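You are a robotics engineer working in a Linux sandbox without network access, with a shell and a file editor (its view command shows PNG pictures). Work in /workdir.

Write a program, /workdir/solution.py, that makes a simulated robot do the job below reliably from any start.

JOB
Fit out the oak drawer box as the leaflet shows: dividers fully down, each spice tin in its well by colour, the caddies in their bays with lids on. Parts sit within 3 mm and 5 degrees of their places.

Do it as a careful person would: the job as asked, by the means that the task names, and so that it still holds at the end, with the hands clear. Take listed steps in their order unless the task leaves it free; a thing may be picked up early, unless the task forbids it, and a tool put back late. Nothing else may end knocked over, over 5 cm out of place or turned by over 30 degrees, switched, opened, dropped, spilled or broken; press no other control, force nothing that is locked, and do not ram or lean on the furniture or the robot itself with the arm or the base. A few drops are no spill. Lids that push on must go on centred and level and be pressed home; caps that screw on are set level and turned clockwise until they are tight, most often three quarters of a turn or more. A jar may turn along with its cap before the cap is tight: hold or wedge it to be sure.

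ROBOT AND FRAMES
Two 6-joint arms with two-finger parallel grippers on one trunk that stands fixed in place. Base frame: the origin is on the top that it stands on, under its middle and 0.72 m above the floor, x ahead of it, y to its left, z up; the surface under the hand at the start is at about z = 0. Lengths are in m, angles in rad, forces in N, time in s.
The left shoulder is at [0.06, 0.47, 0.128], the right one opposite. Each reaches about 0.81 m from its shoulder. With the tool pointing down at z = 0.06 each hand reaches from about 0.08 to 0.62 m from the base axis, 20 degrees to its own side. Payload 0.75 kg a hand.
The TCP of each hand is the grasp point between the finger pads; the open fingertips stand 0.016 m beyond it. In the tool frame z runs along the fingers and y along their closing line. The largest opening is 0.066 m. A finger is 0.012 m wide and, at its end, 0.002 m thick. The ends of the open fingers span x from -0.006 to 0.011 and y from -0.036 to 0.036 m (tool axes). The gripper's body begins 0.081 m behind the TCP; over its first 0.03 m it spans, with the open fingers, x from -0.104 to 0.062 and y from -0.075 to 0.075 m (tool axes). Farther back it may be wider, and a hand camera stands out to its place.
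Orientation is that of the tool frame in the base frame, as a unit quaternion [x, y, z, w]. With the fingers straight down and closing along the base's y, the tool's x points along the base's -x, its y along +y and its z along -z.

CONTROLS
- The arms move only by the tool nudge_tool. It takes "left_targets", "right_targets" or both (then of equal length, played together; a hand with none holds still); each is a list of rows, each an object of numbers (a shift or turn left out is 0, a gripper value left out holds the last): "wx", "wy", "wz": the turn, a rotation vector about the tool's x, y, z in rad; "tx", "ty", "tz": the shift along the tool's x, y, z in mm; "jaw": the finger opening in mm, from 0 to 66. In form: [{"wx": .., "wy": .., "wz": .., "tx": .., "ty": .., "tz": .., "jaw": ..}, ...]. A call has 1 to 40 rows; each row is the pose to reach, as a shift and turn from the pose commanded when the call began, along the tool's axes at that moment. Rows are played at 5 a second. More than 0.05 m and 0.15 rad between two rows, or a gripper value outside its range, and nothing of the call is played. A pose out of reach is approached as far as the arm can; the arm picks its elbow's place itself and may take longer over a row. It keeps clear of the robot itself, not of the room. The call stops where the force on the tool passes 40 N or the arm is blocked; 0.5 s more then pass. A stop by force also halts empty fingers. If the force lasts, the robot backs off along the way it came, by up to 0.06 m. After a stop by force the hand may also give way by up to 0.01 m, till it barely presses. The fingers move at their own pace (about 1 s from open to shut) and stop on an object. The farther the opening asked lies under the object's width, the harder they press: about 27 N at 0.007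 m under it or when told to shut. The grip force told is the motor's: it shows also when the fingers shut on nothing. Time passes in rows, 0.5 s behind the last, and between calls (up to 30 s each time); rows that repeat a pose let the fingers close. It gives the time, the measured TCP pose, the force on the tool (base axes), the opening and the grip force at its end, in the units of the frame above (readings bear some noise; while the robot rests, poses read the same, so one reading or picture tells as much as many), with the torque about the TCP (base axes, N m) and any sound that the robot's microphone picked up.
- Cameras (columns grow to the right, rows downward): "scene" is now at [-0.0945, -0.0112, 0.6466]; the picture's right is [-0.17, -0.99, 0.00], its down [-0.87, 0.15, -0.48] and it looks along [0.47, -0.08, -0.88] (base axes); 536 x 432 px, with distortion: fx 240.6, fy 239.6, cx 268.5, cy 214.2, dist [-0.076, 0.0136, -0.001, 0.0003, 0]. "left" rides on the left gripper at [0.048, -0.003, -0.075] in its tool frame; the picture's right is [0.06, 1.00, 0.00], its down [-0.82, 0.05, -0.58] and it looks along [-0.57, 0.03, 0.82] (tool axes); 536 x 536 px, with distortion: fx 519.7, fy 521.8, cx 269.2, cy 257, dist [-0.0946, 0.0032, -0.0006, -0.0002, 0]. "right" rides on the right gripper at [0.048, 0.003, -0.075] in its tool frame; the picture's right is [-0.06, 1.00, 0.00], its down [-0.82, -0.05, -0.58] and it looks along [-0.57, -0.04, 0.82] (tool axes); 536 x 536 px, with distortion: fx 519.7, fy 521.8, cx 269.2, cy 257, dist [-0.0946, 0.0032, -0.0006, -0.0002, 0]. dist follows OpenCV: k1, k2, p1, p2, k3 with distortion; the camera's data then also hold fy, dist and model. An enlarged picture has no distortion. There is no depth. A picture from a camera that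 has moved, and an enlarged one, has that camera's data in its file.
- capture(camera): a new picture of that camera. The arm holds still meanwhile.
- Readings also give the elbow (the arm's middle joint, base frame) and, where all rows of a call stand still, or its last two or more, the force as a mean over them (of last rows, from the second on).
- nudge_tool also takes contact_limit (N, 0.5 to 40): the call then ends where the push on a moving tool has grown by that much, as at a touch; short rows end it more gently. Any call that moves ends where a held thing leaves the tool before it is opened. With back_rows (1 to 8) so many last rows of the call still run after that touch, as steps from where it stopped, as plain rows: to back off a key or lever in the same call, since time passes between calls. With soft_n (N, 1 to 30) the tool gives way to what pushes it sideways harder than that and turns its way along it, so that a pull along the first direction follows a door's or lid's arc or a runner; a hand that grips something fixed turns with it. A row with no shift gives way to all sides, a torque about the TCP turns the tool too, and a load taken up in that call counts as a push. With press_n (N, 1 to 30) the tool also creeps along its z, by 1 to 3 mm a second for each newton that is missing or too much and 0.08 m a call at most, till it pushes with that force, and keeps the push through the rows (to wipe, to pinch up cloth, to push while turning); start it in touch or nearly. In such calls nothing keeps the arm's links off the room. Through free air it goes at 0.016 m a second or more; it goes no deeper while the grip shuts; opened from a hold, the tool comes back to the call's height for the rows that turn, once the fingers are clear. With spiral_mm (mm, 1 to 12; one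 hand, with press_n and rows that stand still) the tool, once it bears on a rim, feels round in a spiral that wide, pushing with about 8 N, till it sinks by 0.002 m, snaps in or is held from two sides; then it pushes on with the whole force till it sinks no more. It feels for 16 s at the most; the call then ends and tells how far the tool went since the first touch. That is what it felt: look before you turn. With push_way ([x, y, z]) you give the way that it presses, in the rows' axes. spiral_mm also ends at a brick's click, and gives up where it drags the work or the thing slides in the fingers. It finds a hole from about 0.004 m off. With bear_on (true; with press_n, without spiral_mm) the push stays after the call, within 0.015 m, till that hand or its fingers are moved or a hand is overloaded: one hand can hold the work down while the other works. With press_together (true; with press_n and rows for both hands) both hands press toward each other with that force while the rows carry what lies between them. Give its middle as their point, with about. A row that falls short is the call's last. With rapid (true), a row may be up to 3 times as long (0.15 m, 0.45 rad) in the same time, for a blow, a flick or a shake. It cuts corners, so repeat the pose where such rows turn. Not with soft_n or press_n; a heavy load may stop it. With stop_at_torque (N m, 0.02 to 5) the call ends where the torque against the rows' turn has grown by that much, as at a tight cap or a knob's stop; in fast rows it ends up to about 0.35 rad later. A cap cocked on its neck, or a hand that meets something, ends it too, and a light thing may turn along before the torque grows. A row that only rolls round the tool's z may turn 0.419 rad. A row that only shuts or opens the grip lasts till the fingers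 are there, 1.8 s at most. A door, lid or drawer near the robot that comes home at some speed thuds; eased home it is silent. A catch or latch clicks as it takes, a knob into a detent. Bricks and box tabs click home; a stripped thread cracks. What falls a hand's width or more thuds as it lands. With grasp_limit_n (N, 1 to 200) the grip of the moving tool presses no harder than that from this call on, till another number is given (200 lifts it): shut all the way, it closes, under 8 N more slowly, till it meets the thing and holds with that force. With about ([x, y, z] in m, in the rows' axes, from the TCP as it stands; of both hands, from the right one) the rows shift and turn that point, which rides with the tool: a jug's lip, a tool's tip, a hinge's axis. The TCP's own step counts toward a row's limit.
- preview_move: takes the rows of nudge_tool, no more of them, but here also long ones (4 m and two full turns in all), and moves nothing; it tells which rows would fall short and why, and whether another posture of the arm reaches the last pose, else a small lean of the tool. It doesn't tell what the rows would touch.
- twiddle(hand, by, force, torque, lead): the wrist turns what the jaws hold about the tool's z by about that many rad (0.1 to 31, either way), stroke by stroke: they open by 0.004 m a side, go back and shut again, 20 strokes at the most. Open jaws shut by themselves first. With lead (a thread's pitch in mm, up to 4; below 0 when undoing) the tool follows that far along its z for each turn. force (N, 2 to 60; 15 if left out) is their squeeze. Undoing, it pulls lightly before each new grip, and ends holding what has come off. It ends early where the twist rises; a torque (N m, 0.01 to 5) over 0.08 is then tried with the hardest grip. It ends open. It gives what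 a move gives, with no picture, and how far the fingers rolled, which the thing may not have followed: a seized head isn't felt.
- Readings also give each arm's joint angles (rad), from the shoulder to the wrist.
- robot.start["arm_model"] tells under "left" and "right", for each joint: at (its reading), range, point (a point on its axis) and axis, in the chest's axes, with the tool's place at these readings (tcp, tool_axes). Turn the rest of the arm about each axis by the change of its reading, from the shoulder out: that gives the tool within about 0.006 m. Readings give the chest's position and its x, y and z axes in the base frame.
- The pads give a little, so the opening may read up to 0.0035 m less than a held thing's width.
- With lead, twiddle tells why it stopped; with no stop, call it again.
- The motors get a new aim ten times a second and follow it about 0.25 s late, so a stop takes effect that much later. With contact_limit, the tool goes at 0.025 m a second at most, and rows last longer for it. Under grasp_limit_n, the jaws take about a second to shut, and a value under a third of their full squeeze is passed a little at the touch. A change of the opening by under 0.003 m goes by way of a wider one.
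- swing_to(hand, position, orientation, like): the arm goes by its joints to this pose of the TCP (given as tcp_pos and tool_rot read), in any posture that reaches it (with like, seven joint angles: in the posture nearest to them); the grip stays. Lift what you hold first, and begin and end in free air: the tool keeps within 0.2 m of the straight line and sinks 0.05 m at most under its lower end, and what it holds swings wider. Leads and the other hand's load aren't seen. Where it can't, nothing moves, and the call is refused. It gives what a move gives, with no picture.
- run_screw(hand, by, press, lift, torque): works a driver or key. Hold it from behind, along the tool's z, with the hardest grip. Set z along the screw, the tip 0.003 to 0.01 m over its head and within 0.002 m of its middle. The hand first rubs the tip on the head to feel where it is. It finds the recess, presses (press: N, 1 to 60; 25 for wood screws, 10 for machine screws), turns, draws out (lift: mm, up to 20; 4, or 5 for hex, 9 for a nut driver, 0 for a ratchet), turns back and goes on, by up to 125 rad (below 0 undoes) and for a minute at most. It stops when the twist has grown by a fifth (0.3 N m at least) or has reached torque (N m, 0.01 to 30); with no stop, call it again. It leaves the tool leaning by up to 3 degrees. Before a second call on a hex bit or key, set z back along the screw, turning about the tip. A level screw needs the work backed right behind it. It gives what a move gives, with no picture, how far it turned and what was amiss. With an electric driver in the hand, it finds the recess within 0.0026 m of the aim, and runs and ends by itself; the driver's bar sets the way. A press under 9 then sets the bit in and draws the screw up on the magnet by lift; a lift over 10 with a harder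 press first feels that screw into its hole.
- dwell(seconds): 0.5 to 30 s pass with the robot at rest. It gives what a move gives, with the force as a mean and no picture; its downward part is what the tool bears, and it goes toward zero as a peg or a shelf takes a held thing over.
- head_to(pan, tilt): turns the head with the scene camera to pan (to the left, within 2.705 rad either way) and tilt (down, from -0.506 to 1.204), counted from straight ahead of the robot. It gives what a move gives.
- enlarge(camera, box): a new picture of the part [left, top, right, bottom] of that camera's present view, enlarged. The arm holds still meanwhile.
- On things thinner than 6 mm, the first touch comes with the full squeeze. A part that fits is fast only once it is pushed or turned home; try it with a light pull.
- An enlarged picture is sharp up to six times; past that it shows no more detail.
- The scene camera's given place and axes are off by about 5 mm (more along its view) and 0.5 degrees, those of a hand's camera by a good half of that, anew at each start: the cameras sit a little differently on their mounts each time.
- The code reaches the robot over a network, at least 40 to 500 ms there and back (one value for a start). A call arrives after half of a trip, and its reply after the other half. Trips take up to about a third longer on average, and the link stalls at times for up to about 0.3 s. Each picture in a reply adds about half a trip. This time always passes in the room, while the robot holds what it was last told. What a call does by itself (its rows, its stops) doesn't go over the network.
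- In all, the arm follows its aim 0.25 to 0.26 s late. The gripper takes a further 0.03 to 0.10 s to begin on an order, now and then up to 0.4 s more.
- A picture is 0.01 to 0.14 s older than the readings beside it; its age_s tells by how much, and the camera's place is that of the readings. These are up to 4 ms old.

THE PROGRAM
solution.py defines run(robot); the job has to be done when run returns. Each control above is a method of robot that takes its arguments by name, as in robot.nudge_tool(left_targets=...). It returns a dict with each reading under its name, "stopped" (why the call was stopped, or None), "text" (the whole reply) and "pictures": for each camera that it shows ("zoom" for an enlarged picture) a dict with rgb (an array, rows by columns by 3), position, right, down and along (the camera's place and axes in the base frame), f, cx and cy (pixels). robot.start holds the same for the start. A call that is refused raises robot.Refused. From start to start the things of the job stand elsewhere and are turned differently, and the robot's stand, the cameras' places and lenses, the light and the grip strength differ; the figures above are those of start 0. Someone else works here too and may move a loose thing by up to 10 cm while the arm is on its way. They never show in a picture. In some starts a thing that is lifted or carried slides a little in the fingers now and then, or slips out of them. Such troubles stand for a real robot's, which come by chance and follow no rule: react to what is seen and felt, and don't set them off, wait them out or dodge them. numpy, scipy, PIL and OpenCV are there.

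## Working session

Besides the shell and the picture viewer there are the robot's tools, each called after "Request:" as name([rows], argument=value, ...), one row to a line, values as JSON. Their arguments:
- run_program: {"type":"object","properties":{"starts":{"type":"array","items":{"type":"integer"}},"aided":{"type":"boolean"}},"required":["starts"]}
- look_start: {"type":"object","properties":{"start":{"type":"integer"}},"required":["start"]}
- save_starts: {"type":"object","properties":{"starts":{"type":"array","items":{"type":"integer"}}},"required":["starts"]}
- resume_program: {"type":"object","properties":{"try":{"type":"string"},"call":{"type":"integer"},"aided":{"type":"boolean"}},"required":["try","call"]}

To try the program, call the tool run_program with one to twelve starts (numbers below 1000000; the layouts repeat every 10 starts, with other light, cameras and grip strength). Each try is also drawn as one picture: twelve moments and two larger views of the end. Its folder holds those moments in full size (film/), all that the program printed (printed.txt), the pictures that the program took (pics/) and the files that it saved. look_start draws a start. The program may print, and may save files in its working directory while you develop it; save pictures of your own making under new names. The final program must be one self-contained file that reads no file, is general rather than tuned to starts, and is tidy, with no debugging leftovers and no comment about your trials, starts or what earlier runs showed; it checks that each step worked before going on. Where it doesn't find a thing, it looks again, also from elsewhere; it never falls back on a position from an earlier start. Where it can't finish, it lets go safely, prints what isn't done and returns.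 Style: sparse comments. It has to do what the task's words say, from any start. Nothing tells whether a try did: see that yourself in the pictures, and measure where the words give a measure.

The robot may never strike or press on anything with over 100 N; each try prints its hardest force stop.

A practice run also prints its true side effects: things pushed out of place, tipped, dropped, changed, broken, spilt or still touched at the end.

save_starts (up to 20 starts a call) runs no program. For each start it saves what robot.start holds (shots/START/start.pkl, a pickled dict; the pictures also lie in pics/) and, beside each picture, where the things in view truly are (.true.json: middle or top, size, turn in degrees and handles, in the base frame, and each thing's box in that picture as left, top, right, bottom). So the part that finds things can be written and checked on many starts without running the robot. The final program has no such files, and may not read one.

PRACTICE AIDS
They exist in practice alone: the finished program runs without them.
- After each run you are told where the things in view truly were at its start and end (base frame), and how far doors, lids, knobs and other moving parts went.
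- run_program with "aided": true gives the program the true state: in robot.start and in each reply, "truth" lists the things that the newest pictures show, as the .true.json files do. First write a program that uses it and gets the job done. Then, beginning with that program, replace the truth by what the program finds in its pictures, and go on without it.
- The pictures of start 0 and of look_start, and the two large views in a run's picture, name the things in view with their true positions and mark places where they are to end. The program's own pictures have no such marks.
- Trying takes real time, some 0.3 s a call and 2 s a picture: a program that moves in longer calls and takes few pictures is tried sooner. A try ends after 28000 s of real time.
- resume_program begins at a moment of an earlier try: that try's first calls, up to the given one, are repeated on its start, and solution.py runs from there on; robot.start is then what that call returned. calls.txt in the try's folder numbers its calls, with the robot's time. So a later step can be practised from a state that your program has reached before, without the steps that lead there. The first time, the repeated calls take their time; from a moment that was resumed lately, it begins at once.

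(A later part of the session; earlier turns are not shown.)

```bash
cd /workdir && cp -r src tmp/src_v9pre && cat src/h_job.py
```

```text
# ---------------------------------------------------------------- paths

def eased(rows):
    s = np.arange(1, rows + 1) / rows
    return 0.5 * s + 0.25 * (1 - np.cos(math.pi * s))


def line(A, B, step=0.02):
    d = gap(B, A)
    rows = math.ceil(max(np.linalg.norm(d[:3]) / step, np.linalg.norm(d[3:]) / 0.07, 1e-6))
    return [moved(A, d * s) for s in eased(rows)]


def arc(arm, A, B):
    """A level swing about the shoulder that turns the tool the way its wrist allows."""
    qa, qb = arm.joints(A), arm.joints(B)
    if qa is None or qb is None:
        raise Trouble(f"out of the {arm.name} arm's reach")
    yaw = qb[0] - qa[0] - qb[5] + qa[5]
    yaw += wrap(yaw_of(B @ inv(A)) - yaw)
    tilt = rotvec((rz(-yaw) @ B @ inv(A))[:3, :3])
    wrists = [T[:3, 3] - HAND * T[:3, 2] - SHOULDER[arm.name] for T in (A, B)]
    a, b = [np.array([math.hypot(w[0], w[1]), math.atan2(w[1], w[0]), T[2, 3]]) for w, T in zip(wrists, (A, B))]

    def at(s):
        r, bearing, z = a + (b - a) * s
        R = rz(yaw * s)[:3, :3] @ rot(tilt * s) @ A[:3, :3]
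        p = SHOULDER[arm.name] + (r * math.cos(bearing), r * math.sin(bearing), 0) + HAND * R[:, 2]
        return pose((p[0], p[1], z), R)

    steps = np.array([apart(at(s), at(s + 0.1)) for s in np.arange(10) / 10]).max(0) * 10
    return [at(s) for s in eased(max(1, math.ceil(max(steps / (0.022, 0.085)))))]


def inboard(arm, H, allowed=0.0):
    return shift(y=-arm.outward * max(0.0, jutting(arm, H) - allowed)) @ H


def leaned(arm, H, angle):
    """H, turned about the fingertips so that the wrist comes nearer to the shoulder."""
    tip = apply(H, (PAD_X, 0, TIP))
    axis = np.cross(tip - SHOULDER[arm.name], (0, 0, 1))
    return pose(tip, rot(axis / np.linalg.norm(axis) * angle)) @ pose(-tip) @ H


def off_base(thing):
    """The shift that frees a part which lies against an arm's base."""
    for p in SHOULDER.values():
        T = shift(*-p[:2]) @ thing.at()
        if KEEP_OUT.distance(apply(T, thing.shape.edges(np.ones(3))[0])).min() < 0:
            return shift(*T[:2, 3] / np.linalg.norm(T[:2, 3]) * 9 * MM, 2 * MM)
    return np.eye(4)


def hinged(spread, thing):
    """Covariance of a held thing's pose from deviations about the fingertips."""
    return pivoted(spread, thing.local[:3, 3] - (PAD_X, 0, 0.6 * TIP), np.eye(3))


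# A part goes in by stages, each past a gate: the height (mm) at which it could catch on an edge.
# Waypoints are offsets from its place in the box's axes: x, y, z in mm and a tilt in degrees.
# It passes one edge with room to spare, then leans on that side to pass the opposite one.
Stage = namedtuple("Stage", "gate waypoints look")


def stages(thing):
    kind = thing.kind
    if kind in ("dark", "cross"):
        k = 1 if thing.grasp.T[1, 3] > -5 * MM else -1
        route = [Stage(54, [(0, 1.2 * k, 61.2, 2.2 * k), (0, 1.2 * k, 53.5, 2.2 * k), (0, -1.8 * k, 53, 2.2 * k),
                            (0, -1.8 * k, 46, 1.0 * k)], True)]
        route += [Stage(19.5, [(0, 0, 22, 0), (0, 0, 14, 0)], False)] * (kind == "cross")
    elif kind == "twin":
        route = [Stage(54, [(1.5, 0, 56.5, 0), (1.5, 0, 49, 0)], True),
                 Stage(40, [(-1.8, 0, 42.5, 0), (-1.8, 0, 35, 0)], True)]
    elif kind == "rack":
        route = [Stage(54, [(-3, 2.5, 62, 2.2), (-3, 2.5, 53.5, 2.2), (-3, -2.5, 53, 2.2), (-3, -2.5, 47, 0.5)], False),
                 Stage(40, [(3, 0, 43, 0), (3, 0, 34, 0)], True)]
    elif kind == "caddy":
        x = 3 * (thing.seat[0, 3] < GROOVES[0] * MM)
        route = [Stage(54, [(x, -3, 58, 0), (x, -3, 47, 0)], False), Stage(40, [(-x, 2.8, 43, 0), (-x, 2.8, 34, 0)], False)]
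    elif kind == "tin":
        route = [Stage(22, [(0, 0, 24.5, 0), (0, 0, 17, 0)], False)]
    else:
        route = [Stage(6, [(0, 0, 8.5, 0), (0, 0, 1.5, 0)], True)]
    return route


# ---------------------------------------------------------------- the job

FINGERTIP = np.array([[0, 0, TIP]])
IN_HAND = np.array([2 * MM, 0.5 * MM, 1.5 * MM, 0.02, 0.04, 0.02])
PECKS = [(0, 0), (0, 0), (0.9, 0.9), (-0.9, -0.9), (0.9, -0.9), (-0.9, 0.9)]


class Job:
    def __init__(self, robot):
        self.world = World(robot)
        self.box = self.world.box

    def travel(self, arm, B, jaw=None, rest=2):
        """Up to cruising height, across, and down to B."""
        held = self.world.held(arm)
        low = np.r_[corners(held.shape, held.local) if held else FINGERTIP, BODY_POINTS]
        A = arm.at()
        clear = off_base(held) @ A if held else A
        up, over = [raised(T, max(0.0, CRUISE - 0.01 - apply(T, low)[:, 2].min())) for T in (clear, B)]
        if arm.joints(up) is None:
            up = next((H for H in (leaned(arm, up, a * DEG) for a in range(4, 30, 4)) if strain(arm, H) < math.inf), up)
        across = [inboard(arm, H, max(jutting(arm, A), jutting(arm, B))) for H in arc(arm, up, over)]
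        lift = [clear] * (apart(A, clear)[0] > MM).item() + line(clear, up, 0.012)
        arm.follow(lift + across + line(over, B, 0.012), jaw, rest, rest == 2)

    def park(self, arm):
        """Out of the way, with the hand camera on the box."""
        p = np.array([0.24, SHOULDER[arm.name][1], 0.27])
        bearing = math.atan2(*(self.box.at()[:3, 3] - p)[1::-1])
        H = shift(*p) @ rz(bearing) @ DOWN @ ry(-0.35)
        if max(apart(arm.at(), H)) > 0.05:
            self.travel(arm, H, rest=1)
        if arm.jaw < OPEN and not self.world.held(arm):
            arm.grip(OPEN, 2)

    def calibrate(self, arm):
        """Finds where the hand camera sits and how the joints are off, from a few views of the box."""
        centre = self.box.at()[:3, 3] + (0, 0, 0.03)
        bearing = math.atan2(*(centre - SHOULDER[arm.name])[1::-1])
        shots = []
        for swivel, pitch, jaw in ((-0.6, 0.3, OPEN), (0.0, 0.1, 0.05), (0.6, 0.3, OPEN)):
            for lean, distance in ((0, 0.3), (0.1, 0.32), (0.2, 0.34), (0.3, 0.4)):
                R = rz(bearing + arm.outward * swivel) @ DOWN @ ry(-pitch - lean)
                H = shift(*centre) @ R @ pose(-distance * arm.camera[:3, 2] - arm.camera[:3, 3])
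                if strain(arm, H) < 0.3:
                    self.travel(arm, raised(H, max(0.0, 0.13 - H[2, 3])), jaw)
                    shots.append((arm.picture(), arm.q, arm.width))
                    break
        arm.grip(0.0, 3)  # tells how hard the fingers can squeeze
        self.park(arm)
        shots.append((arm.picture(), arm.q, arm.width))

        def fingers(width):
            return lambda p: [("finger", FINGERS[k], inv(p["camera"]) @ shift(y=k * width / 2), SNUG) for k in (-1, 1)]

        fit = Fit({"camera": Unknown(arm.camera, [2 * MM] * 3 + [0.004] * 3)}, [(p, fingers(w)) for p, _, w in shots])
        if fit.solve(2):
            arm.camera = fit.poses["camera"]
        good = 0
        for picture, arm.q, arm.width in shots:
            fit = self.world.fit([picture], {arm: arm.spread()}, 3 if good else 8)
            if fit and fit.support()[1] > 0.55:
                self.world.accept(fit)
                good += 1
        return good >= 2

    def look_around(self):
        """Looks for missing things through the hand cameras, and from the head with the arms elsewhere."""
        world = self.world
        for bearing, radius in ((-75, 0.28), (-35, 0.26), (5, 0.2), (35, 0.2)):
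            for arm in world.arms:
                if any(t.local is None for t in world.parts if t not in world.dividers) and not world.held(arm):
                    H = shift(*SHOULDER[arm.name][:2], 0.26) @ rz(arm.outward * bearing * DEG) @ shift(radius) @ DOWN
                    self.travel(arm, inboard(arm, H))
                    world.find_missing([Overhead(arm.picture())])
                    world.find_missing(world.overview())
        for arm in world.arms:
            self.park(arm)

    def aim(self, arm, thing):
        """Makes sure through the hand camera that the thing lies as planned, and where exactly."""
        world, planned = self.world, thing.at()
        views = [arm.picture()]
        if thing.ways:
            views.append(world.zoom(corners(thing.shape, planned, 0.02)))
            world.tell_way_up(thing, views)
        fit = world.fit(views, {thing: thing.spread, **world.surroundings(thing, planned, views)}, 2)
        if not fit or fit.quality(thing.name) < (0.33 if thing.troubles else 0.42):
            world.refuted.append((thing.kind, planned))
            raise Lost("it is not where it was")
        others = [t.name for t in world.neighbours(thing, planned)]
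        if thing.troubles % 2 == 0 and any(fit.support(name)[0] > 40 and fit.quality(name) < 0.25 for name in others):
            raise Trouble("something near it has moved")
        world.accept(fit)
        if apart(thing.at(), planned)[1] > 0.3:
            raise Trouble("it lies another way up")

    def pick(self, arm, thing, grasp):
        self.world.before = self.world.snapshot()
        height = max(0.03, (0.112 if upright(thing.at()) else 0.1) - (thing.at() @ grasp.T)[2, 3])
        view = before_grip(thing.at(), grasp, height)
        aside = inboard(arm, shift(*(view[:3, :3] @ (0.025, 0, -0.03))[:2]) @ view)
        easy = strain(arm, aside) < strain(arm, view) + 0.5 and clearance(BODY_POINTS, aside, self.world.fixtures) > 0.02
        view = aside if easy and upright(thing.at()) else view
        thing.missed.append(thing.at() @ grasp.T)
        self.travel(arm, view, OPEN)
        self.aim(arm, thing)
        if thing.origin is None or (thing.parent is None and thing not in self.world.dividers):
            thing.origin = thing.at()
        above, near, H = [before_grip(thing.at(), grasp, h) for h in (height, 0.03, 0)]
        arm.follow(line(arm.at(), above) + line(above, near), grasp.wide)
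        arm.settle(near, FINGERTIP, 2 * MM)
        arm.follow(line(near, H, 0.008))
        self.close(arm, thing, grasp)
        thing.missed.clear()

    def close(self, arm, thing, grasp):
        T = thing.at()
        if apart(arm.at(), T @ grasp.T)[0] > 7 * MM:
            raise Trouble("the fingers met something")
        arm.settle(T @ grasp.T, FINGERTIP, 1.2 * MM, 3)
        arm.grip(max(0.0, grasp.width - 12 * MM), 3)
        if not grasp.holds(arm):
            raise Trouble("the grip missed")
        d = gap(inv(arm.at()) @ T @ grasp.T, np.eye(4)) * (1, 0, 1, 0, 1, 0)
        thing.grasp, thing.failures = copy.copy(grasp), 0
        thing.grasp.T = grasp.T @ grasp.give
        thing.parent, thing.local = arm, moved(np.eye(4), d) @ inv(thing.grasp.T)

    def measure(self, arm, thing, place):
        """Finds hand, held part and box in new pictures of all three cameras; gives these, or None if it cannot."""
        world, other = self.world, self.world.other(arm)
        if arm.width < thing.grasp.width and not thing.grasp.holds(arm):
            raise Dropped("it has left the fingers")
        area = np.r_[corners(thing.shape, thing.at(), 0.04), corners(thing.shape, place, 0.04)]
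        close_by = apart(other.at(), thing.at())[0] < 0.2
        views = [arm.picture(), world.zoom(area), other.picture(None if close_by else area)]
        before, best, bar = thing.local, None, 0.33
        for attempt, (slid, pushed, effort) in enumerate(((1, 1, 3), (4, 16, 10), (2, 4, 6))):
            if attempt == 2:
                seeds = [shift(PAD_X, 0, 0.6 * TIP + slide) @ ry(pitch * DEG) @ rz(yaw * DEG) @ shift(-PAD_X, 0, -0.6 * TIP)
                         @ before for pitch in range(-45, 46, 15) for slide in (-0.007, 0, 0.007) for yaw in (-12, 0, 12)]
                world.best_pose(thing, views[:2], seeds, lambda t: hinged(IN_HAND * 3, t))
            spreads = {arm: arm.spread(), other: other.spread(), thing: hinged(IN_HAND * slid, thing),
                       self.box: level(0.3 * MM * pushed, 0.002 * pushed)}
            if thing.host in world.parts:
                spreads[thing.host] = level(0.4 * MM, 0.004)
            fit = world.fit(views, spreads, effort)
            if fit and fit.quality(thing.name) > bar and (fit.support("box")[0] < 60 or fit.quality("box") > 0.45):
                best, bar = fit, fit.quality(thing.name) + 0.05
                if bar > 0.55:
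                    break
        thing.local = before
        if best:
            world.accept(best)
            thing.grasp.T = inv(thing.local)
        return best and views

    def sight(self, arm, thing, place):
        views, seen = self.measure(arm, thing, place), thing.local
        if not views:
            thing.failures += 1
            raise Trouble("lost sight of it or of the box")
        if thing.ways and thing in self.world.dividers:
            self.world.tell_way_up(thing, views)
            if apart(thing.local, seen)[1] > 1:
                thing.grasp.T = inv(thing.local)
                raise Trouble("it is held another way up")
            thing.local = seen

    def height(self, thing):
        """How far (mm) the part's highest end is above where it belongs."""
        feet = corners(thing.shape, np.eye(4))[:4]
        return (apply(thing.at(), feet) - apply(thing.place(), feet))[:, 2].max() / MM

    def wedged(self, thing):
        """Whether a divider has canted in its grooves; pushing on would only turn it in the fingers."""
        low_enough = self.height(thing) < (36 if thing.kind == "twin" else 44)
        return thing in self.world.dividers and low_enough and abs(thing.at()[2, 1]) > 2 * DEG

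    def waypoint(self, thing, x, y, z, tilt):
        axes = self.box.at()[:3, :3]
        return moved(thing.place(), np.r_[axes @ (x, y, z) * MM, axes[:, 0] * tilt * DEG]) @ inv(thing.local)

    def sink(self, arm, thing, H, target):
        """Pushes on gently while the part keeps going down."""
        for extra in (2, 4):
            before = self.height(thing)
            if before < target:
                break
            arm.follow([raised(H, -extra * MM)])
            if self.height(thing) > before - 0.8:
                break

    def pass_stage(self, arm, thing, stage, peck):
        poses = [self.waypoint(thing, x + peck[0], y + peck[1], z, tilt) for x, y, z, tilt in stage.waypoints]
        aligned = raised(poses[0], max(0.0, arm.at()[2, 3] - poses[0][2, 3] - 4 * MM))
        arm.follow(line(arm.at(), aligned, 0.006) + line(aligned, poses[0], 0.008))
        arm.settle(poses[0], corners(thing.shape, thing.local)[:4], 1.2 * MM)
        arm.follow([H for A, B in zip(poses, poses[1:]) for H in line(A, B, 2 * MM)])
        if thing.kind not in ("tin", "lid"):
            self.sink(arm, thing, poses[-1], stage.gate - 3.5)
        if stage.look or self.height(thing) > stage.gate - 3.2:
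            self.measure(arm, thing, thing.place())
        return self.height(thing) < stage.gate - 2

    def go_home(self, arm, thing):
        home = raised(thing.ideal(), -2.5 * MM) @ inv(thing.local)
        aligned = raised(home, max(0.0, arm.at()[2, 3] - home[2, 3] - 2 * MM))
        arm.follow(line(arm.at(), aligned, 0.003) + line(aligned, home, 0.005))
        self.sink(arm, thing, home, 1.2)
        if thing.kind != "lid":
            self.measure(arm, thing, thing.place())
        return self.height(thing) < (1.8 if thing in self.world.dividers else 3)

    def centre(self, arm, thing):
        """Eases a seated part into the middle of its play."""
        for _ in range(2):
            if math.dist(thing.at()[:2, 3], thing.ideal()[:2, 3]) > 1.2 * MM and self.height(thing) < 3:
                H = thing.ideal() @ inv(thing.local)
                arm.follow([raised(arm.at(), 2 * MM)] + [raised(H, z * MM) for z in (4, 4, 1.5, -0.5)])
                self.measure(arm, thing, thing.place())

    def lower_in(self, arm, thing):
        route = stages(thing)
        x, y, z, tilt = route[0].waypoints[0]
        self.travel(arm, self.waypoint(thing, x, y, 72 if thing.kind == "tin" else z + 12, tilt))
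        self.sight(arm, thing, thing.place())
        if not Planner(self.world, thing).still_fits(arm):
            raise Trouble("it has shifted in the fingers")
        for stage in route:
            if not any(self.pass_stage(arm, thing, stage, peck) or self.wedged(thing) for peck in PECKS):
                thing.failures += 1
                for way in thing.ways[:1]:
                    way[1] -= 8
                raise Trouble("it did not go in")
        for _ in range(3):
            if self.wedged(thing) or self.go_home(arm, thing):
                break
        if thing.kind in ("rack", "tin", "caddy"):
            self.centre(arm, thing)

    def set_down(self, arm, thing, T):
        self.travel(arm, raised(T, 0.025) @ inv(thing.local))
        self.measure(arm, thing, T)
        H = raised(T, -2 * MM) @ inv(thing.local)
        arm.follow(line(arm.at(), raised(H, 0.022), 0.006) + line(raised(H, 0.022), H, 0.005))
        thing.stops += 1
        self.let_go(arm, thing, None)
        if np.abs(thing.local[2, :3]).max() < 0.98:
            raise Lost("it was put down askew")

    def let_go(self, arm, thing, parent):
        arm.follow([arm.at()], rest=0)
        thing.put(thing.at(), parent)
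        thing.failures = 0
        arm.grip(thing.grasp.loose, 2)
        self.park(arm)

    def hand_over(self, thing, giver, meeting, taker, grasp):
        wide = thing.grasp.wide
        self.travel(giver, meeting @ inv(thing.local))
        view = meeting @ grasp.T @ shift(z=-0.05)
        wait = homeward(taker, view, 0.12)
        self.travel(taker, wait, OPEN)
        try:
            taker.follow(line(wait, view))
            self.sight(giver, thing, meeting)
            H = thing.at() @ grasp.T
            near = H @ shift(z=-0.035)
            taker.follow(line(taker.at(), near), grasp.wide)
            taker.follow(line(near, H, 0.008))
            self.close(taker, thing, grasp)
        finally:
            free = giver if thing.parent is taker else taker
            free.grip(wide, 3)
            A = free.at()
            B = A @ shift(z=-0.05)
            free.follow(line(A, B, 0.012) + line(B, homeward(free, B, 0.12)), rest=0)
            self.park(free)

    def stroke(self, thing, strokes):
        """Makes the first of the strokes that is possible, and gives its way."""
        arm, H, (_, way, depth) = Planner(self.world, thing).stroking(strokes)
        above, down = raised(H, 0.02), raised(H, -depth)
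        self.travel(arm, above, 0.0)
        arm.settle(above, FINGERTIP, 1.5 * MM)
        arm.follow(line(above, down, 0.003) + line(down, pose(way) @ down, 0.003))
        self.park(arm)
        return way

    def press(self, thing):
        """Pushes down the higher end of a divider."""
        T = thing.at()
        end = apply(T, (0, 0.08 * np.clip(T[2, 1] / 0.01, -1, 1), 0.04))
        self.stroke(thing, [Stroke(end, np.zeros(3), (8 + 0.7 * min(self.height(thing), 12)) * MM)])

    def drag(self, thing):
        """Slides a fallen part out of a tight place."""
        thing.put(pose(self.stroke(thing, Planner(self.world, thing).drags())) @ thing.at(), thing.parent)

    def check(self, things):
        """Looks whether the parts sit at their places."""
        world = self.world
        views = world.views(np.concatenate([corners(t.shape, t.at(), 0.05) for t in things]))
        for thing in things:
            thing.done, felt, best, bar = False, thing.at(), None, 0.33
            for T, move, rise in ((thing.place(), 1, 0), (felt, 1, 1), (felt, 4, 4)):
                if move == 1 or bar < 0.55:
                    thing.put(T, self.box)
                    spreads = {thing: level(0.8 * MM * move, 0.01 * move, 2 * MM * rise, 0.012 * rise),
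                               self.box: level(0.5 * MM * move, 0.003 * move)}
                    fit = world.fit(views, {**spreads, **{arm: arm.spread() for arm in world.arms}}, 2 * move)
                    if fit and fit.quality(thing.name) > bar:
                        best, bar = fit, fit.quality(thing.name) + 0.04
            if best:
                world.accept(best)
                distance, angle = apart(thing.at(), thing.place())
                thing.done = distance < 2.8 * MM and angle < 4 * DEG and self.height(thing) < 2.2
            if thing.done:
                top = corners(thing.shape, thing.at())[4:].mean(0) - corners(thing.shape, thing.place())[4:].mean(0)
                swivel = wrap(yaw_of(thing.at()) - yaw_of(thing.place()))
                thing.put(moved(thing.place(), np.r_[top[:2], 0, 0, 0, swivel]), self.box)

    def open_goals(self, thing):
        world = self.world
        if thing.kind == "tin":
            goals = [(rack, inv(rack.seat) @ PLACES["tin"][world.tins.index(thing)]) for rack in [world.rack] if rack.done]
        elif thing.kind == "lid":
            goals = [(caddy, shift(z=48 * MM)) for caddy in world.caddies if caddy.done]
        else:
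            goals = [(self.box, seat) for seat in PLACES[thing.kind]]
        taken = [t.at() for t in world.parts if t.done and t.kind == thing.kind]
        return [(host, seat) for host, seat in goals if all(apart(host.at() @ seat, T)[0] > 0.01 for T in taken)]

    def fit_part(self, thing):
        """Takes a part one step on: into its place, or into a better grip."""
        try:
            plan = Planner(self.world, thing).plan(self.open_goals(thing))
        except Stuck:
            if thing.ways and thing.parent not in self.world.arms:
                self.drag(thing)
            raise
        arm, grasp = plan.first
        if thing.parent is not arm:
            self.pick(arm, thing, grasp)
        if plan.meeting is not None:
            self.hand_over(thing, arm, plan.meeting, *plan.last)
            arm = plan.last[0]
        if plan.stop is not None:
            self.set_down(arm, thing, plan.stop)
        if plan.goal is not None:
            thing.host, thing.seat = plan.goal
            self.lower_in(arm, thing)
            self.let_go(arm, thing, self.box)
            self.check([thing])
            for _ in range(3):
                if not thing.done and thing in self.world.dividers and self.height(thing) < (38 if thing.kind == "twin" else 48):
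                    self.press(thing)
                    self.check([thing])

    def recover(self, thing, trouble):
        world = self.world
        if isinstance(trouble, Dropped):
            thing.put(thing.at())
        for arm in world.arms:
            if not world.held(arm) and arm.jaw < arm.width - MM:
                arm.grip(min(OPEN, arm.width + 8 * MM), 3)
            self.park(arm)
        lost = isinstance(trouble, Lost) and thing.local is not None and thing.parent not in world.arms
        world.refresh(thing if lost else None)
        if thing.local is None:
            self.look_around()

    def complete(self, thing):
        trouble = Lost("it has not been seen") if thing.local is None else None
        patience = 7
        for _ in range(14):
            try:
                if trouble:
                    self.recover(thing, trouble)
                    trouble = None
                if thing.done or thing.local is None or not self.open_goals(thing):
                    return
                self.fit_part(thing)
            except Exception as new_trouble:
                trouble = new_trouble
                print(f"{thing.name}: {trouble}")
                thing.troubles += 1
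                patience -= {Stuck: 1, Blocked: 2}.get(type(trouble), 0)
                if patience <= 0:
                    return

    def begin(self):
        world = self.world
        for x, y in ((0.2, 0.517), (0.3, 0.55), (0.24, 0.45)):
            for arm in world.arms:
                arm.swing(shift(x, y * arm.outward, 0.26) @ DOWN)
            try:
                world.survey()
                break
            except Trouble as trouble:
                print(trouble)
        else:
            raise Trouble("the kit was not found")
        for arm in world.arms:
            if not any(self.calibrate(arm) for _ in range(2)):
                raise Trouble(f"the {arm.name} hand camera did not make out the box")
        self.look_around()

    def in_the_way(self, thing):
        """Whether the later parts cannot go in while this one is not in its place."""
        if thing in self.world.dividers or thing.parent is not None:
            return True
        return thing.last_seen is not None and apart(thing.last_seen[0], self.box.at())[0] < 0.24

    def fit_out(self):
        world = self.world
        for _ in range(3):
            for thing in world.parts:
                self.complete(thing)
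                if not thing.done and self.in_the_way(thing):
                    return
            for group in (world.tins, world.lids):
                if any(t.done for t in group):
                    self.check([t for t in group if t.done])
            if all(t.done for t in world.parts):
                return

    def finish(self):
        """Puts down whatever is still held and clears the hands."""
        for arm in self.world.arms * 3:
            thing = self.world.held(arm)
            try:
                if thing:
                    self.set_down(arm, thing, cheapest(Planner(self.world, thing).by_letting_go(arm, thing.grasp)).stop)
                elif self.box.local is not None:
                    self.park(arm)
            except Exception as trouble:
                print(f"{arm.name} arm: {trouble}")


def run(robot):
    job = Job(robot)
    try:
        job.begin()
        job.fit_out()
    except Exception as trouble:
        print(trouble)
    job.finish()
    left = [t.name for t in job.world.parts if not t.done]
    print("Not done: " + ", ".join(left) if left else "The drawer box is fitted out.")
```

```bash
cd /workdir && cat src/g_plan.py
```

```text
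# ---------------------------------------------------------------- choosing grips

CRUISE = 0.105
PAD_X = 2.5 * MM

# first and last are (arm, grasp) and goal is (host, seat); without a goal the part only changes grip.
Plan = namedtuple("Plan", "cost first meeting last goal stop")
# Shut fingertips aim that deep below the point and then move along the way.
Stroke = namedtuple("Stroke", "point way depth")


def block_points(shape, step=14 * MM):
    out = []
    for lo, hi in shape.blocks:
        axes = [np.linspace(a, b, 1 + math.ceil((b - a) / step)) for a, b in zip(lo, hi)]
        P = np.stack(np.meshgrid(*axes), -1).reshape(-1, 3)
        out.append(P[((P == lo) | (P == hi)).any(1)])
    return np.concatenate(out)


def finger_points():
    """Rim of the finger on the +y side, with its pad, from the tip to the root."""
    profile = np.array([(0, -3, 9, 0, 2), (14, -7, 11.5, 0, 8), (51, -20, 18.3, 5, 25.3), (63, -24, 31, 6, 27),
                        (90, -18, 18, 7, 27)])
    out = []
    for h in (0, 3, 6, 9, 12, 16, 20, 25, 31, 37, 44, 51, 63, 76, 90):
        x0, x1, y0, y1 = [np.interp(h, profile[:, 0], column) for column in profile.T[1:]]
        out += [(x, y, TIP / MM - h) for x in np.linspace(x0, x1, 3 + (h > 18) * 2) for y in (y0, y1)]
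    return np.array(out) * MM


FINGER_POINTS = finger_points()
BODY_POINTS = np.r_[block_points(PALM), block_points(LENS)]
FOREARM_POINTS = block_points(FOREARM, 30 * MM)


def hand_points(jaw):
    one = FINGER_POINTS + (0, jaw / 2, 0)
    return np.r_[one, one * (1, -1, 1), BODY_POINTS]


def clearance(points, H, solids):
    """Room between points of the hand and the solids, less an allowance that grows away from the fingertips."""
    P = apply(H, points)
    room = P[:, 2]
    for shape, T in solids:
        room = np.minimum(room, shape.distance(apply(inv(T), P)))
    return float((room - 0.05 * (TIP - points[:, 2])).min())


class Grasp:
    """The fingertips lie at `tip` (mm, part's frame), or `deeper` than that; at yaw 0 they close along the part's y."""

    def __init__(self, tip, yaw, pitch, width, cost, deeper=0):
        self.T = pose(np.array(tip) * MM) @ rz(yaw * DEG) @ DOWN @ ry(pitch * DEG) @ shift(-PAD_X, 0, deeper * MM - TIP)
        self.width, self.cost = width * MM, cost + (pitch / 35) ** 2
        self.wide, self.loose = min(OPEN, self.width + 22 * MM), self.width + 5 * MM
        self.give = np.eye(4)  # how the grip changes as the fingers shut

    def turned(self, F):
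        """The same grip on another side of the part."""
        other = copy.copy(self)
        other.T = F @ self.T
        return other

    def narrowed(self):
        """The same grip with the fingers barely open, for tight places."""
        other = copy.copy(self)
        other.wide, other.cost = self.width + 6 * MM, self.cost + 3
        return other

    def holds(self, arm):
        return -4.2 * MM < arm.width - self.width < 5 * MM

    def palm(self):
        return apply(self.T, (-0.024, 0, -0.09))

    def from_above(self, T):
        return T[2, :3] @ self.T[:3, 2] < -0.5


ACROSS, ALONG = (90, -90), (0, 180)


def grasps(kind):
    leans = (0, -10, 10, -20, 20, -30, 30)
    if kind in ("dark", "twin", "cross"):
        places = {"twin": (0, -12, 12, -56, 56, -70, 70, -82, 82)}.get(kind, (0, -12, -28, -46, 46, -64, 64, -82, 82, -100, 100))
        return [Grasp((0, y, 15), a, p, 8, (y / 60) ** 2) for y in places for a in ACROSS for p in leans]
    if kind == "rack":
        return [Grasp((0, 0, 6), a, p, 52, 0) for a in ALONG for p in leans[:5]]
    if kind == "tin":
        return [Grasp((0, 0, z), a, p, 40, (z - 38) / 10)
                for z in (38, 42, 46) for a in range(0, 360, 15) for p in leans[:5]]
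    if kind == "lid":
        return [Grasp(np.r_[6 * math.sin(p * DEG) * rz(a * DEG)[:2, 0], 13.5 + abs(p) / 12], a, p, 14, 0)
                for a in range(0, 360, 15) for p in leans]
    leans += (-40, 40)
    return ([Grasp((0, y, 43), a, p, 56, abs(y) / 60) for y in (0, -20, 20) for a in ACROSS for p in leans]
            + [Grasp((x, y, 43), a, p, 5, 0.3 + abs(y) / 40)
               for x in (-25.5, 25.5) for y in (0, -15, 15) for a in ACROSS for p in leans]
            + [Grasp((x, y, 43), a, p, 5, 0.6 + abs(x) / 40)
               for x in (0, -8, 8) for y in (-41.5, 41.5) for a in ALONG for p in leans])


def rescue_grasps(kind):
    """Grips for a part that has fallen over: slanting ones to stand it up, and others to shift it as it lies."""
    slants, quarter = (-55, -45, -35, 35, 45, 55), about_middle(SHAPES[kind], ry(90 * DEG))
    if kind == "caddy":
        outer = [Grasp((0, y, 40), a, p, 55, 1 + abs(y) / 60) for y in (0, -22, 22) for a in ACROSS for p in (0, -20, 20, -45, 45)]
        return ([Grasp((x, y, 42), a, p, 5, 0.6) for x in (-10, 10) for y in (-41.5, 41.5) for a in ALONG for p in slants]
                + [g.turned(F) for g in outer for F in flips(kind)])
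    if kind == "tin":
        out = [Grasp((0, 0, z), a, p, 40, cost, deeper) for z, cost, deeper in ((40, 0, 7), (51, 2, 4))
               for a in ACROSS + ALONG for p in slants]
        out += [Grasp((0, 0, 30), a, p, 40, 1, 7).turned(quarter) for a in ALONG for p in (0, -20, 20)]
        out += [Grasp((0, 0, z), a, p, 60, 3).turned(quarter) for z in (34, 41) for a in ACROSS for p in (0, -15, 15)]
    elif kind in ("dark", "twin", "cross"):
        out = [Grasp((0, y, z), a, p, 40, abs(y) / 15 + z / 20).turned(quarter)
               for y in (0, -14, -42, 42) for z in (17.3, 12) for a in ACROSS for p in (0, -10, 10)]
        for g in out:
            g.wide = 50 * MM
        out += [Grasp((0, y, 30), a, p, 8, 3 + abs(y) / 20) for y in (0, -15) for a in ACROSS for p in (0, -20, 20)]
    else:
        out = []
    return [g.turned(F) for g in out for F in flips(kind)[:2]]


def righting_grasps(kind):
    """Grips askew on a leaning divider's upper edge, which stand it up as the fingers shut."""
    out = [Grasp((0, 0, 0), a, p, 8, abs(roll) / 40, 7).turned(shift(z=31 * MM) @ ry(roll * DEG))
           for a in ACROSS for p in (0, -20, 20) for roll in (-40, -20, 20, 40)]
    for g in out:
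        roll = math.atan(g.T[0, 2] / g.T[2, 2])
        g.give = inv(g.T) @ shift(z=27 * MM) @ ry(-roll) @ shift(z=-31 * MM) @ g.T
    return [g.turned(F) for g in out for F in flips(kind)[:2]]


def side_by_side(first, second, room):
    """For each pair of holds, whether the two hands may be able to have them at once."""
    (a, u, i), (b, v, j) = [map(np.array, zip(*[(g.palm(), g.T[:3, 2], arm.outward) for arm, g in holds]))
                            for holds in (first, second)]
    return (np.linalg.norm(a[:, None] - b, axis=2) > room) & (u @ v.T > -0.5) & (i[:, None] != j)


def upright(T):
    return T[2, 2] > 0.9


def before_grip(T, g, height):
    """Where the hand comes from: from above, or along its fingers if the part is not upright."""
    H = T @ g.T
    return raised(H, height) if upright(T) else H @ shift(z=height / H[2, 2])


def alike(kind):
    """The turns that leave a part looking the same."""
    step = {"tin": 15, "rack": 180, "caddy": 180, "lid": 180}.get(kind, 360)
    return [rz(a * DEG) for a in range(0, 360, step)]


def raised(T, height):
    return shift(z=height) @ T


def strain(arm, H):
    """How awkward a pose is for the arm; infinite where it is not safely within reach."""
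    q = arm.rough_joints(H)
    if q is None or (q < Q_LOW + (0.1, 0.1, 0.2, 0.3, 0.4, 0.15)).any() or (q > Q_HIGH - (0.1, 0.1, 0.2, 0.3, 0.06, 0.15)).any():
        return math.inf
    leaning_back = 0.025 * math.cos(q[1]) - 0.32 * math.sin(q[1])
    elbow = abs(SHOULDER[arm.name][1] - leaning_back * math.sin(q[0])) + 0.04 * abs(math.cos(q[0]))
    cramped = max(0.0, elbow + 0.08 - arm.side_limit) / 0.01
    return 2 * max(0.0, 1.0 - q[2]) ** 2 + 0.02 * q[5] ** 2 + 2 * max(0.0, 0.8 - q[4]) ** 2 + cramped ** 2


def jutting(arm, H):
    """How far the hand is too close to the side of the room."""
    return max(0.0, (apply(H, BODY_POINTS)[:, 1] * arm.outward).max() + 0.015 - arm.side_limit)


def crowding(room, wanted):
    return math.inf if room < 0.3 * MM else 2 * max(0.0, 1 - room / wanted) ** 2


def cheapest(plans):
    best = min(plans, key=lambda p: p.cost, default=None)
    if best is None or best.cost == math.inf:
        raise Stuck("no way to grip it")
    return best


class Planner:
    """Picks hands and grips for one part, with a hand-over or a stop on the way where one grip cannot do it all."""

    def __init__(self, world, thing):
        self.world, self.thing = world, thing
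        options = grasps(thing.kind)
        if thing.ways:
            options += rescue_grasps(thing.kind)
            options += [g.narrowed() for g in options]
        usable = [g for g in options if clearance(hand_points(g.wide), raised(g.T, 1), [(thing.shape, shift(z=1))]) > 1.5 * MM]
        self.holds = [(arm, g) for arm in world.arms for g in usable]
        self.solids = [(t.shape, t.at()) for t in world.things() if t is not thing] + world.fixtures
        self.solids.append((HANDLE, world.box.at()))
        self.known = {}

    def room(self, H, jaw):
        key = (H.round(4) + 0.0).tobytes(), jaw
            near = [(s, T) for s, T in self.solids if s.distance(apply(inv(T), H[None, :3, 3]))[0] < 0.17]
            self.known[key] = clearance(hand_points(jaw), H, near)

    def hidden(self, T, holds):
        """The share of the part's outline that the hands hide from the scene camera."""
        shape, back = self.thing.shape, inv(self.world.head.cam)
        P = apply(back @ T, shape.edges(inv(back @ T)[:3, 3])[0][::9])
        P = P[unhidden(P, [(shape, back @ T, SNUG)])]
        solids = [(s, back @ S, 2 * MM) for arm, g in holds
                  for s, S in arm_solids(arm.name, T @ g.T, arm.rough_joints(T @ g.T), g.width)]
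        return 1 - unhidden(P, solids).mean()

    @staticmethod
    def reach(arm, T, g):
        if not g.from_above(T):
            return math.inf
        poses = [T @ g.T, raised(T @ g.T, CRUISE - T[2, 3])] + ([] if upright(T) else [before_grip(T, g, 0.075)])
        return max(strain(arm, H) for H in poses)

    def picking(self, arm, g, T, shut=False):
        cost = self.reach(arm, T, g)
        if cost < math.inf:
            upper, fore, _, _, H = links(arm.name, arm.rough_joints(T @ g.T))
            own = min(clearance(BODY_POINTS, H, [(UPPER_ARM, upper)] + self.world.fixtures) - 8 * MM,
                      POLE.distance(apply(fore, FOREARM_POINTS)).min() - 25 * MM)
            base = KEEP_OUT.distance(apply(shift(*-SHOULDER[arm.name][:2]) @ H, hand_points(OPEN))).min()
            cost += 4 * crowding(base + 6 * MM, 22 * MM) + (jutting(arm, T @ g.T) / 0.015) ** 2
            cost += crowding(self.room(T @ g.T, 0.0 if shut else g.wide), 8 * MM) + crowding(own, 25 * MM)
            if not upright(T):
                cost += max(crowding(self.room(before_grip(T, g, height), g.wide), 5 * MM) for height in (0.02, 0.045))
        return cost

    def overhang(self, arm, g):
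        """Grows steeply as the part's weight gets the leverage to turn it in the fingers."""
        lever = (3.2 if self.thing.kind == "twin" else 2.7) * MM * arm.squeeze
        return (abs(apply(g.T, (PAD_X, 0, TIP))[1]) / lever) ** 8

    def placing(self, arm, g, goals):
        best = math.inf, None
        for goal in goals:
            T = goal[0].at() @ goal[1]
            key = arm.name, ((T @ g.T).round(4) + 0.0).tobytes()
                cost = 2 * self.reach(arm, T, g)
                if cost < math.inf:
                    cost += crowding(self.room(T @ g.T, g.loose), 4 * MM)
                if cost < math.inf:
                    cost += 1.5 * self.hidden(raised(T, 0.04), [(arm, g)])
                if cost < math.inf and self.thing in self.world.dividers:  # these may turn in the fingers
                    cost += 2.5 * any(strain(arm, raised(T, 0.06) @ g.T @ ry(a * DEG)) == math.inf for a in (-7, 7))
                self.known[key] = cost
            if self.known[key] < best[0]:
                best = self.known[key], goal
        return best[0] + self.overhang(arm, g), best[1]

    def still_fits(self, arm):
        """Whether the part can reach its place as it now lies in the fingers."""
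        H = self.thing.place() @ self.thing.grasp.T
        return self.room(H, self.thing.grasp.loose) > -1.5 * MM and arm.joints(raised(H, -6 * MM)) is not None

    def stroking(self, strokes):
        """For the first stroke that shut fingertips can follow: the hand, its pose on the point, and the stroke."""
        options = [(arm, Grasp((0, 0, 0), a, p, 0, 0)) for arm in self.world.arms for a in range(0, 360, 15)
                   for p in (0, -15, 15, -30)]
        for stroke in strokes[:40]:
            path = [pose(p) for p in np.linspace(stroke.point, stroke.point + stroke.way, 30)]
            costs = [sum(self.picking(arm, g, T, True) + g.cost for T in (path[0], path[-1])) for arm, g in options]
            for cost, (arm, g) in sorted(zip(costs, options), key=lambda x: x[0]):
                if cost < math.inf and all(self.room(T @ g.T, 0.0) > MM for T in path[1:-1]):
                    return arm, path[0] @ g.T, stroke
        raise Stuck("no way to get at it")

    def drags(self):
        """Strokes on the part's top or against its end that take it to where it can be gripped; the best first."""
        shape, T = self.thing.shape, self.thing.at()
        axis = T[:2, 1 if self.thing in self.world.dividers else np.abs(T[2, :3]).argmin()]
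        middle, sunk, found = corners(shape, T).mean(0), self.world.overlap(self.thing, raised(T, 2 * MM)), []

        def surface(start, way):
            P = start + np.outer(np.arange(130) * MM, way)
            return P[shape.distance(apply(inv(T), P)) < 0][-1:]

        for way in (rz(a * DEG)[:3, :2] @ axis for a in range(0, 360, 90)):
            tops = [p for ahead in (0, 0.085, 0.112, -0.085) for p in surface(middle + ahead * way, (0, 0, 1))]
            for distance in (0.006, 0.014, 0.025, 0.04, 0.065, 0.09, 0.12, 0.16, 0.2, 0.24):
                B = pose(way * distance) @ T
                if self.world.overlap(self.thing, raised(B, 2 * MM)) > sunk + 0.6 * distance or not 0.08 < B[0, 3] < 0.58:
                    break
                room = min(s.distance(apply(inv(S), [middle + way * distance]))[0] for s, S in self.solids)
                cost = min([30 - 200 * min(room, 0.05)] + [self.picking(arm, g, B) + g.cost for arm, g in self.holds])
                found += [(cost + 30 * distance, Stroke(p, way * distance, 7 * MM)) for p in tops]
                found += [(cost + 30 * distance - 3, Stroke(p - 0.012 * way, way * (distance + 8 * MM), 0.0))
                          for p in surface(middle, -way)]
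        return [stroke for _, stroke in sorted(found, key=lambda x: x[0])]

    def meeting(self, giver, g, taker, h):
        """The part's pose for passing it from one hand to the other, with its cost."""
        def hand(T, grasp):
            return arm_solids("left", T @ grasp.T, np.zeros(6), grasp.wide)[:4]

        high = shift(z=1)
        for a, b in ((g, h), (h, g)):
            if any(clearance(hand_points(a.wide), high @ a.T @ shift(z=-d), hand(high, b)) < 18 * MM for d in (0, 0.05)):
                return math.inf, None
        between = -g.T[:3, 2] - h.T[:3, 2]
        roll = ry(-math.atan2(between[0], between[2]))
        spots = [shift(x, y, CRUISE) @ rz(a * DEG) @ roll for x in (0.24, 0.3, 0.36) for y in (-0.05, 0, 0.05)
                 for a in range(0, 360, 20)]
        best = math.inf, None
        for cost, T in sorted(((sum(strain(arm, T @ grasp.T @ shift(z=-0.05)) + strain(arm, T @ grasp.T)
                                    for arm, grasp in ((giver, g), (taker, h))) / 2, T) for T in spots), key=lambda x: x[0]):
            if cost >= best[0]:
                break
            for (arm, a), (second, b) in (((giver, g), (taker, h)), ((taker, h), (giver, g))):
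                solids = arm_solids(second.name, T @ b.T, second.rough_joints(T @ b.T), b.wide) + self.world.fixtures
                H = T @ a.T @ shift(z=-0.05)
                fore = links(arm.name, arm.rough_joints(T @ a.T))[1]
                room = min([clearance(BODY_POINTS, homeward(arm, H, d), solids) for d in (0.03, 0.07, 0.12)]
                           + [s.distance(apply(inv(S) @ fore, FOREARM_POINTS)).min() for s, S in solids])
                cost += crowding(room - 15 * MM, 20 * MM) + 0.1 * strain(arm, homeward(arm, H, 0.12))
            cost += self.hidden(T, [(giver, g), (taker, h)])
            if cost < best[0]:
                best = cost, T
        return best

    def by_hand_over(self, picks, places, limit):
        """Plans that pass the part into a grip that places it, or from which further passes lead to one."""
        givers, takers = list(picks), list(places)
        onward = direct = np.array([places[hold][0] + hold[1].cost for hold in takers])
        detour = np.array([8 + g.cost + self.overhang(arm, g) for arm, g in takers])
        for _ in range(2):
            further = np.where(side_by_side(takers, takers, 0.195), onward, math.inf).min(1)
            onward = np.where(direct < math.inf, direct, detour + further)
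        pairs = [(2 + picks[givers[i]] + 0.25 * givers[i][1].cost + onward[j], givers[i], takers[j])
                 for i, j in np.argwhere(side_by_side(givers, takers, 0.15))]
        found = []
        for cost, a, b in sorted(pairs, key=lambda x: x[0])[:2500]:
            if cost >= limit or len(found) == 4:
                break
            extra, T = self.meeting(*a, *b)
            if T is not None:
                found.append(Plan(cost + extra, a, T, b, places[b][1], None))
                limit = min(limit, cost + extra)
        return found

    def stands_clear(self, T, room):
        outline = apply(T, self.thing.shape.edges(np.ones(3))[0][::5])
        return all(s.distance(apply(inv(S), outline)).min() > room for s, S in self.solids)

    def free_spots(self):
        """Level places with room for the part: those most evenly within both arms' reach, and its old place."""
        thing, box = self.thing, self.world.box.at()
        P = np.array([(x, y, 0.005) for x in np.arange(0.06, 0.53, 0.02) for y in np.arange(-0.22, 0.23, 0.02)])
        P = sorted(P, key=lambda p: math.hypot(p[0] - 0.06, abs(p[1]) + 0.47))
        held = thing.parent in self.world.arms
        lay = thing.origin if held else thing.at()
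        if not upright(lay):
            old = corners(thing.shape, lay).mean(0)
            P = [(old[0] + x, old[1] + y, 0.005) for x, y in ((0, 0), (-0.06, 0), (0, 0.06), (0, -0.06))] + P
        P = np.array(P)
        room = np.min([s.distance(apply(inv(T), P)) for s, T in self.solids], 0)
        radius = min(0.055, np.linalg.norm(corners(thing.shape, np.eye(4))[0, :2]))
        spots = []
        for p in P[room > radius + 0.018]:
            if len(spots) < (8 if upright(lay) else 11) and all(np.linalg.norm(p[:2] - T[:2, 3]) > 0.05 for T in spots):
                spots.append(shift(*p[:2]))
        spots = [T @ rz(a * DEG) for T in spots for a in range(0, 360, 30)]
        spots = [(0.0, T) for T in spots if self.stands_clear(T, 15 * MM)]
        if not upright(lay):
            sides = [resting(thing.shape, turn(axis, a * DEG)) for axis in (1, 0)[:1 + (thing.kind == "caddy")] for a in ACROSS]
            spots += [(8.0, T @ side) for _, T in spots for side in sides]
        elif held and self.stands_clear(raised(lay, 20 * MM * (thing in self.world.dividers)), 4 * MM):
            spots += [(0.0, lay @ S) for S in alike(thing.kind) + [rz(math.pi)]]
        if thing.kind == "caddy":
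            spots += [(1.5, box @ shift(BAYS[1][0, 3], y, 48 * MM) @ rz(a * DEG)) for y in (-0.03, -0.065) for a in ACROSS]
        return spots

    def by_stop(self, picks, places):
        """Plans that set the part down where it can next be gripped for its place, or for standing it up."""
        placers = {hold: cost for hold, (cost, _) in places.items() if cost < math.inf}
        righters = {hold: 0.0 for hold in self.holds if hold[1].from_above(np.eye(4))}
        outer = {hold: cost for hold, cost in picks.items() if hold[1].width > 0.03}
        ranked = [sorted(((c + h[1].cost, h) for h, c in costs.items()), key=lambda x: x[0])
                  for costs in (picks, placers, outer, righters)]
        found = []
        for cost, T in self.free_spots():
            chosen = []
            for options in ranked[:2] if upright(T) else ranked[2:]:
                if cost < min([math.inf] + [p.cost - 2 for p in found]):
                    options = [x for x in options if x[1][1].from_above(T)][:60]
                    options = sorted(options, key=lambda x: x[0] + self.reach(x[1][0], T, x[1][1]))[:4]
                    c, hold = min(((c + self.picking(*h, T), h) for c, h in options), key=lambda x: x[0], default=(math.inf, None))
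                    cost += 0.8 * c
                    chosen.append(hold)
            if len(chosen) == 2:
                found.append(Plan(2 + cost, chosen[0], None, chosen[0], None, T))
        return found

    def by_letting_go(self, arm, g):
        """Plans that put down a held part as upright as the hand allows, best where it came from."""
        R = ry(135 * DEG * (g.T[2, 2] > 0.7))
        axis = np.cross((R @ g.T)[:3, 2], (0, 0, -1)) + 1e-9
        R = pose(R=rot(axis / np.linalg.norm(axis) * max(0.0, math.acos(-0.999 * (R @ g.T)[2, 2]) - 0.7))) @ R
        lowest = min(corners(self.thing.shape, R)[:, 2].min(), clearance(hand_points(g.wide), R @ g.T, []) - 4 * MM)
        spots = [T @ raised(R, -lowest) for cost, T in self.free_spots() if cost == 0]
        costs = [20 + self.picking(arm, g, T) + 3 * (apart(T, self.thing.origin)[0] > 0.01) for T in spots]
        return [Plan(cost, (arm, g), None, (arm, g), None, T) for cost, T in zip(costs, spots)]

    def by_righting(self):
        holds = [(arm, g) for arm in self.world.arms for g in righting_grasps(self.thing.kind)]
        return [Plan(self.picking(*h, self.thing.at()) + h[1].cost, h, None, h, None, None) for h in holds]

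    def plan(self, goals):
        thing = self.thing
        goals = [(host, seat @ S) for host, seat in goals for S in alike(thing.kind)]
        if thing.parent in self.world.arms:
            picks = {(thing.parent, thing.grasp): 0.0}
        else:
            T = thing.at()
            picks = {(arm, g): self.picking(arm, g, T) + self.overhang(arm, g)
                     + 1.5 * sum(np.less(apart(T @ g.T, H), (0.012, 0.2)).all() for H in thing.missed) for arm, g in self.holds}
        picks = {hold: cost for hold, cost in picks.items() if cost < math.inf}
        places = {hold: self.placing(*hold, goals) for hold in picks}
        spent = 30 * (thing.failures >= 2)
        plans = [Plan(picks[h] + h[1].cost + cost + spent, h, None, h, goal, None) for h, (cost, goal) in places.items()]
        direct = min([math.inf] + [p.cost for p in plans])
        if picks and direct > (20 if thing.stops or thing.parent else 4.5):
            places = {hold: self.placing(*hold, goals) for hold in self.holds}
            if thing in self.world.dividers:
                plans += self.by_hand_over(picks, places, direct)
            else:
                plans += self.by_stop(picks, places)
        if thing.parent in self.world.arms and all(p.cost > 20 for p in plans):
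            plans += self.by_letting_go(thing.parent, thing.grasp)
        elif thing in self.world.dividers and not picks:
            plans = self.by_righting()
        return cheapest(plans)
```

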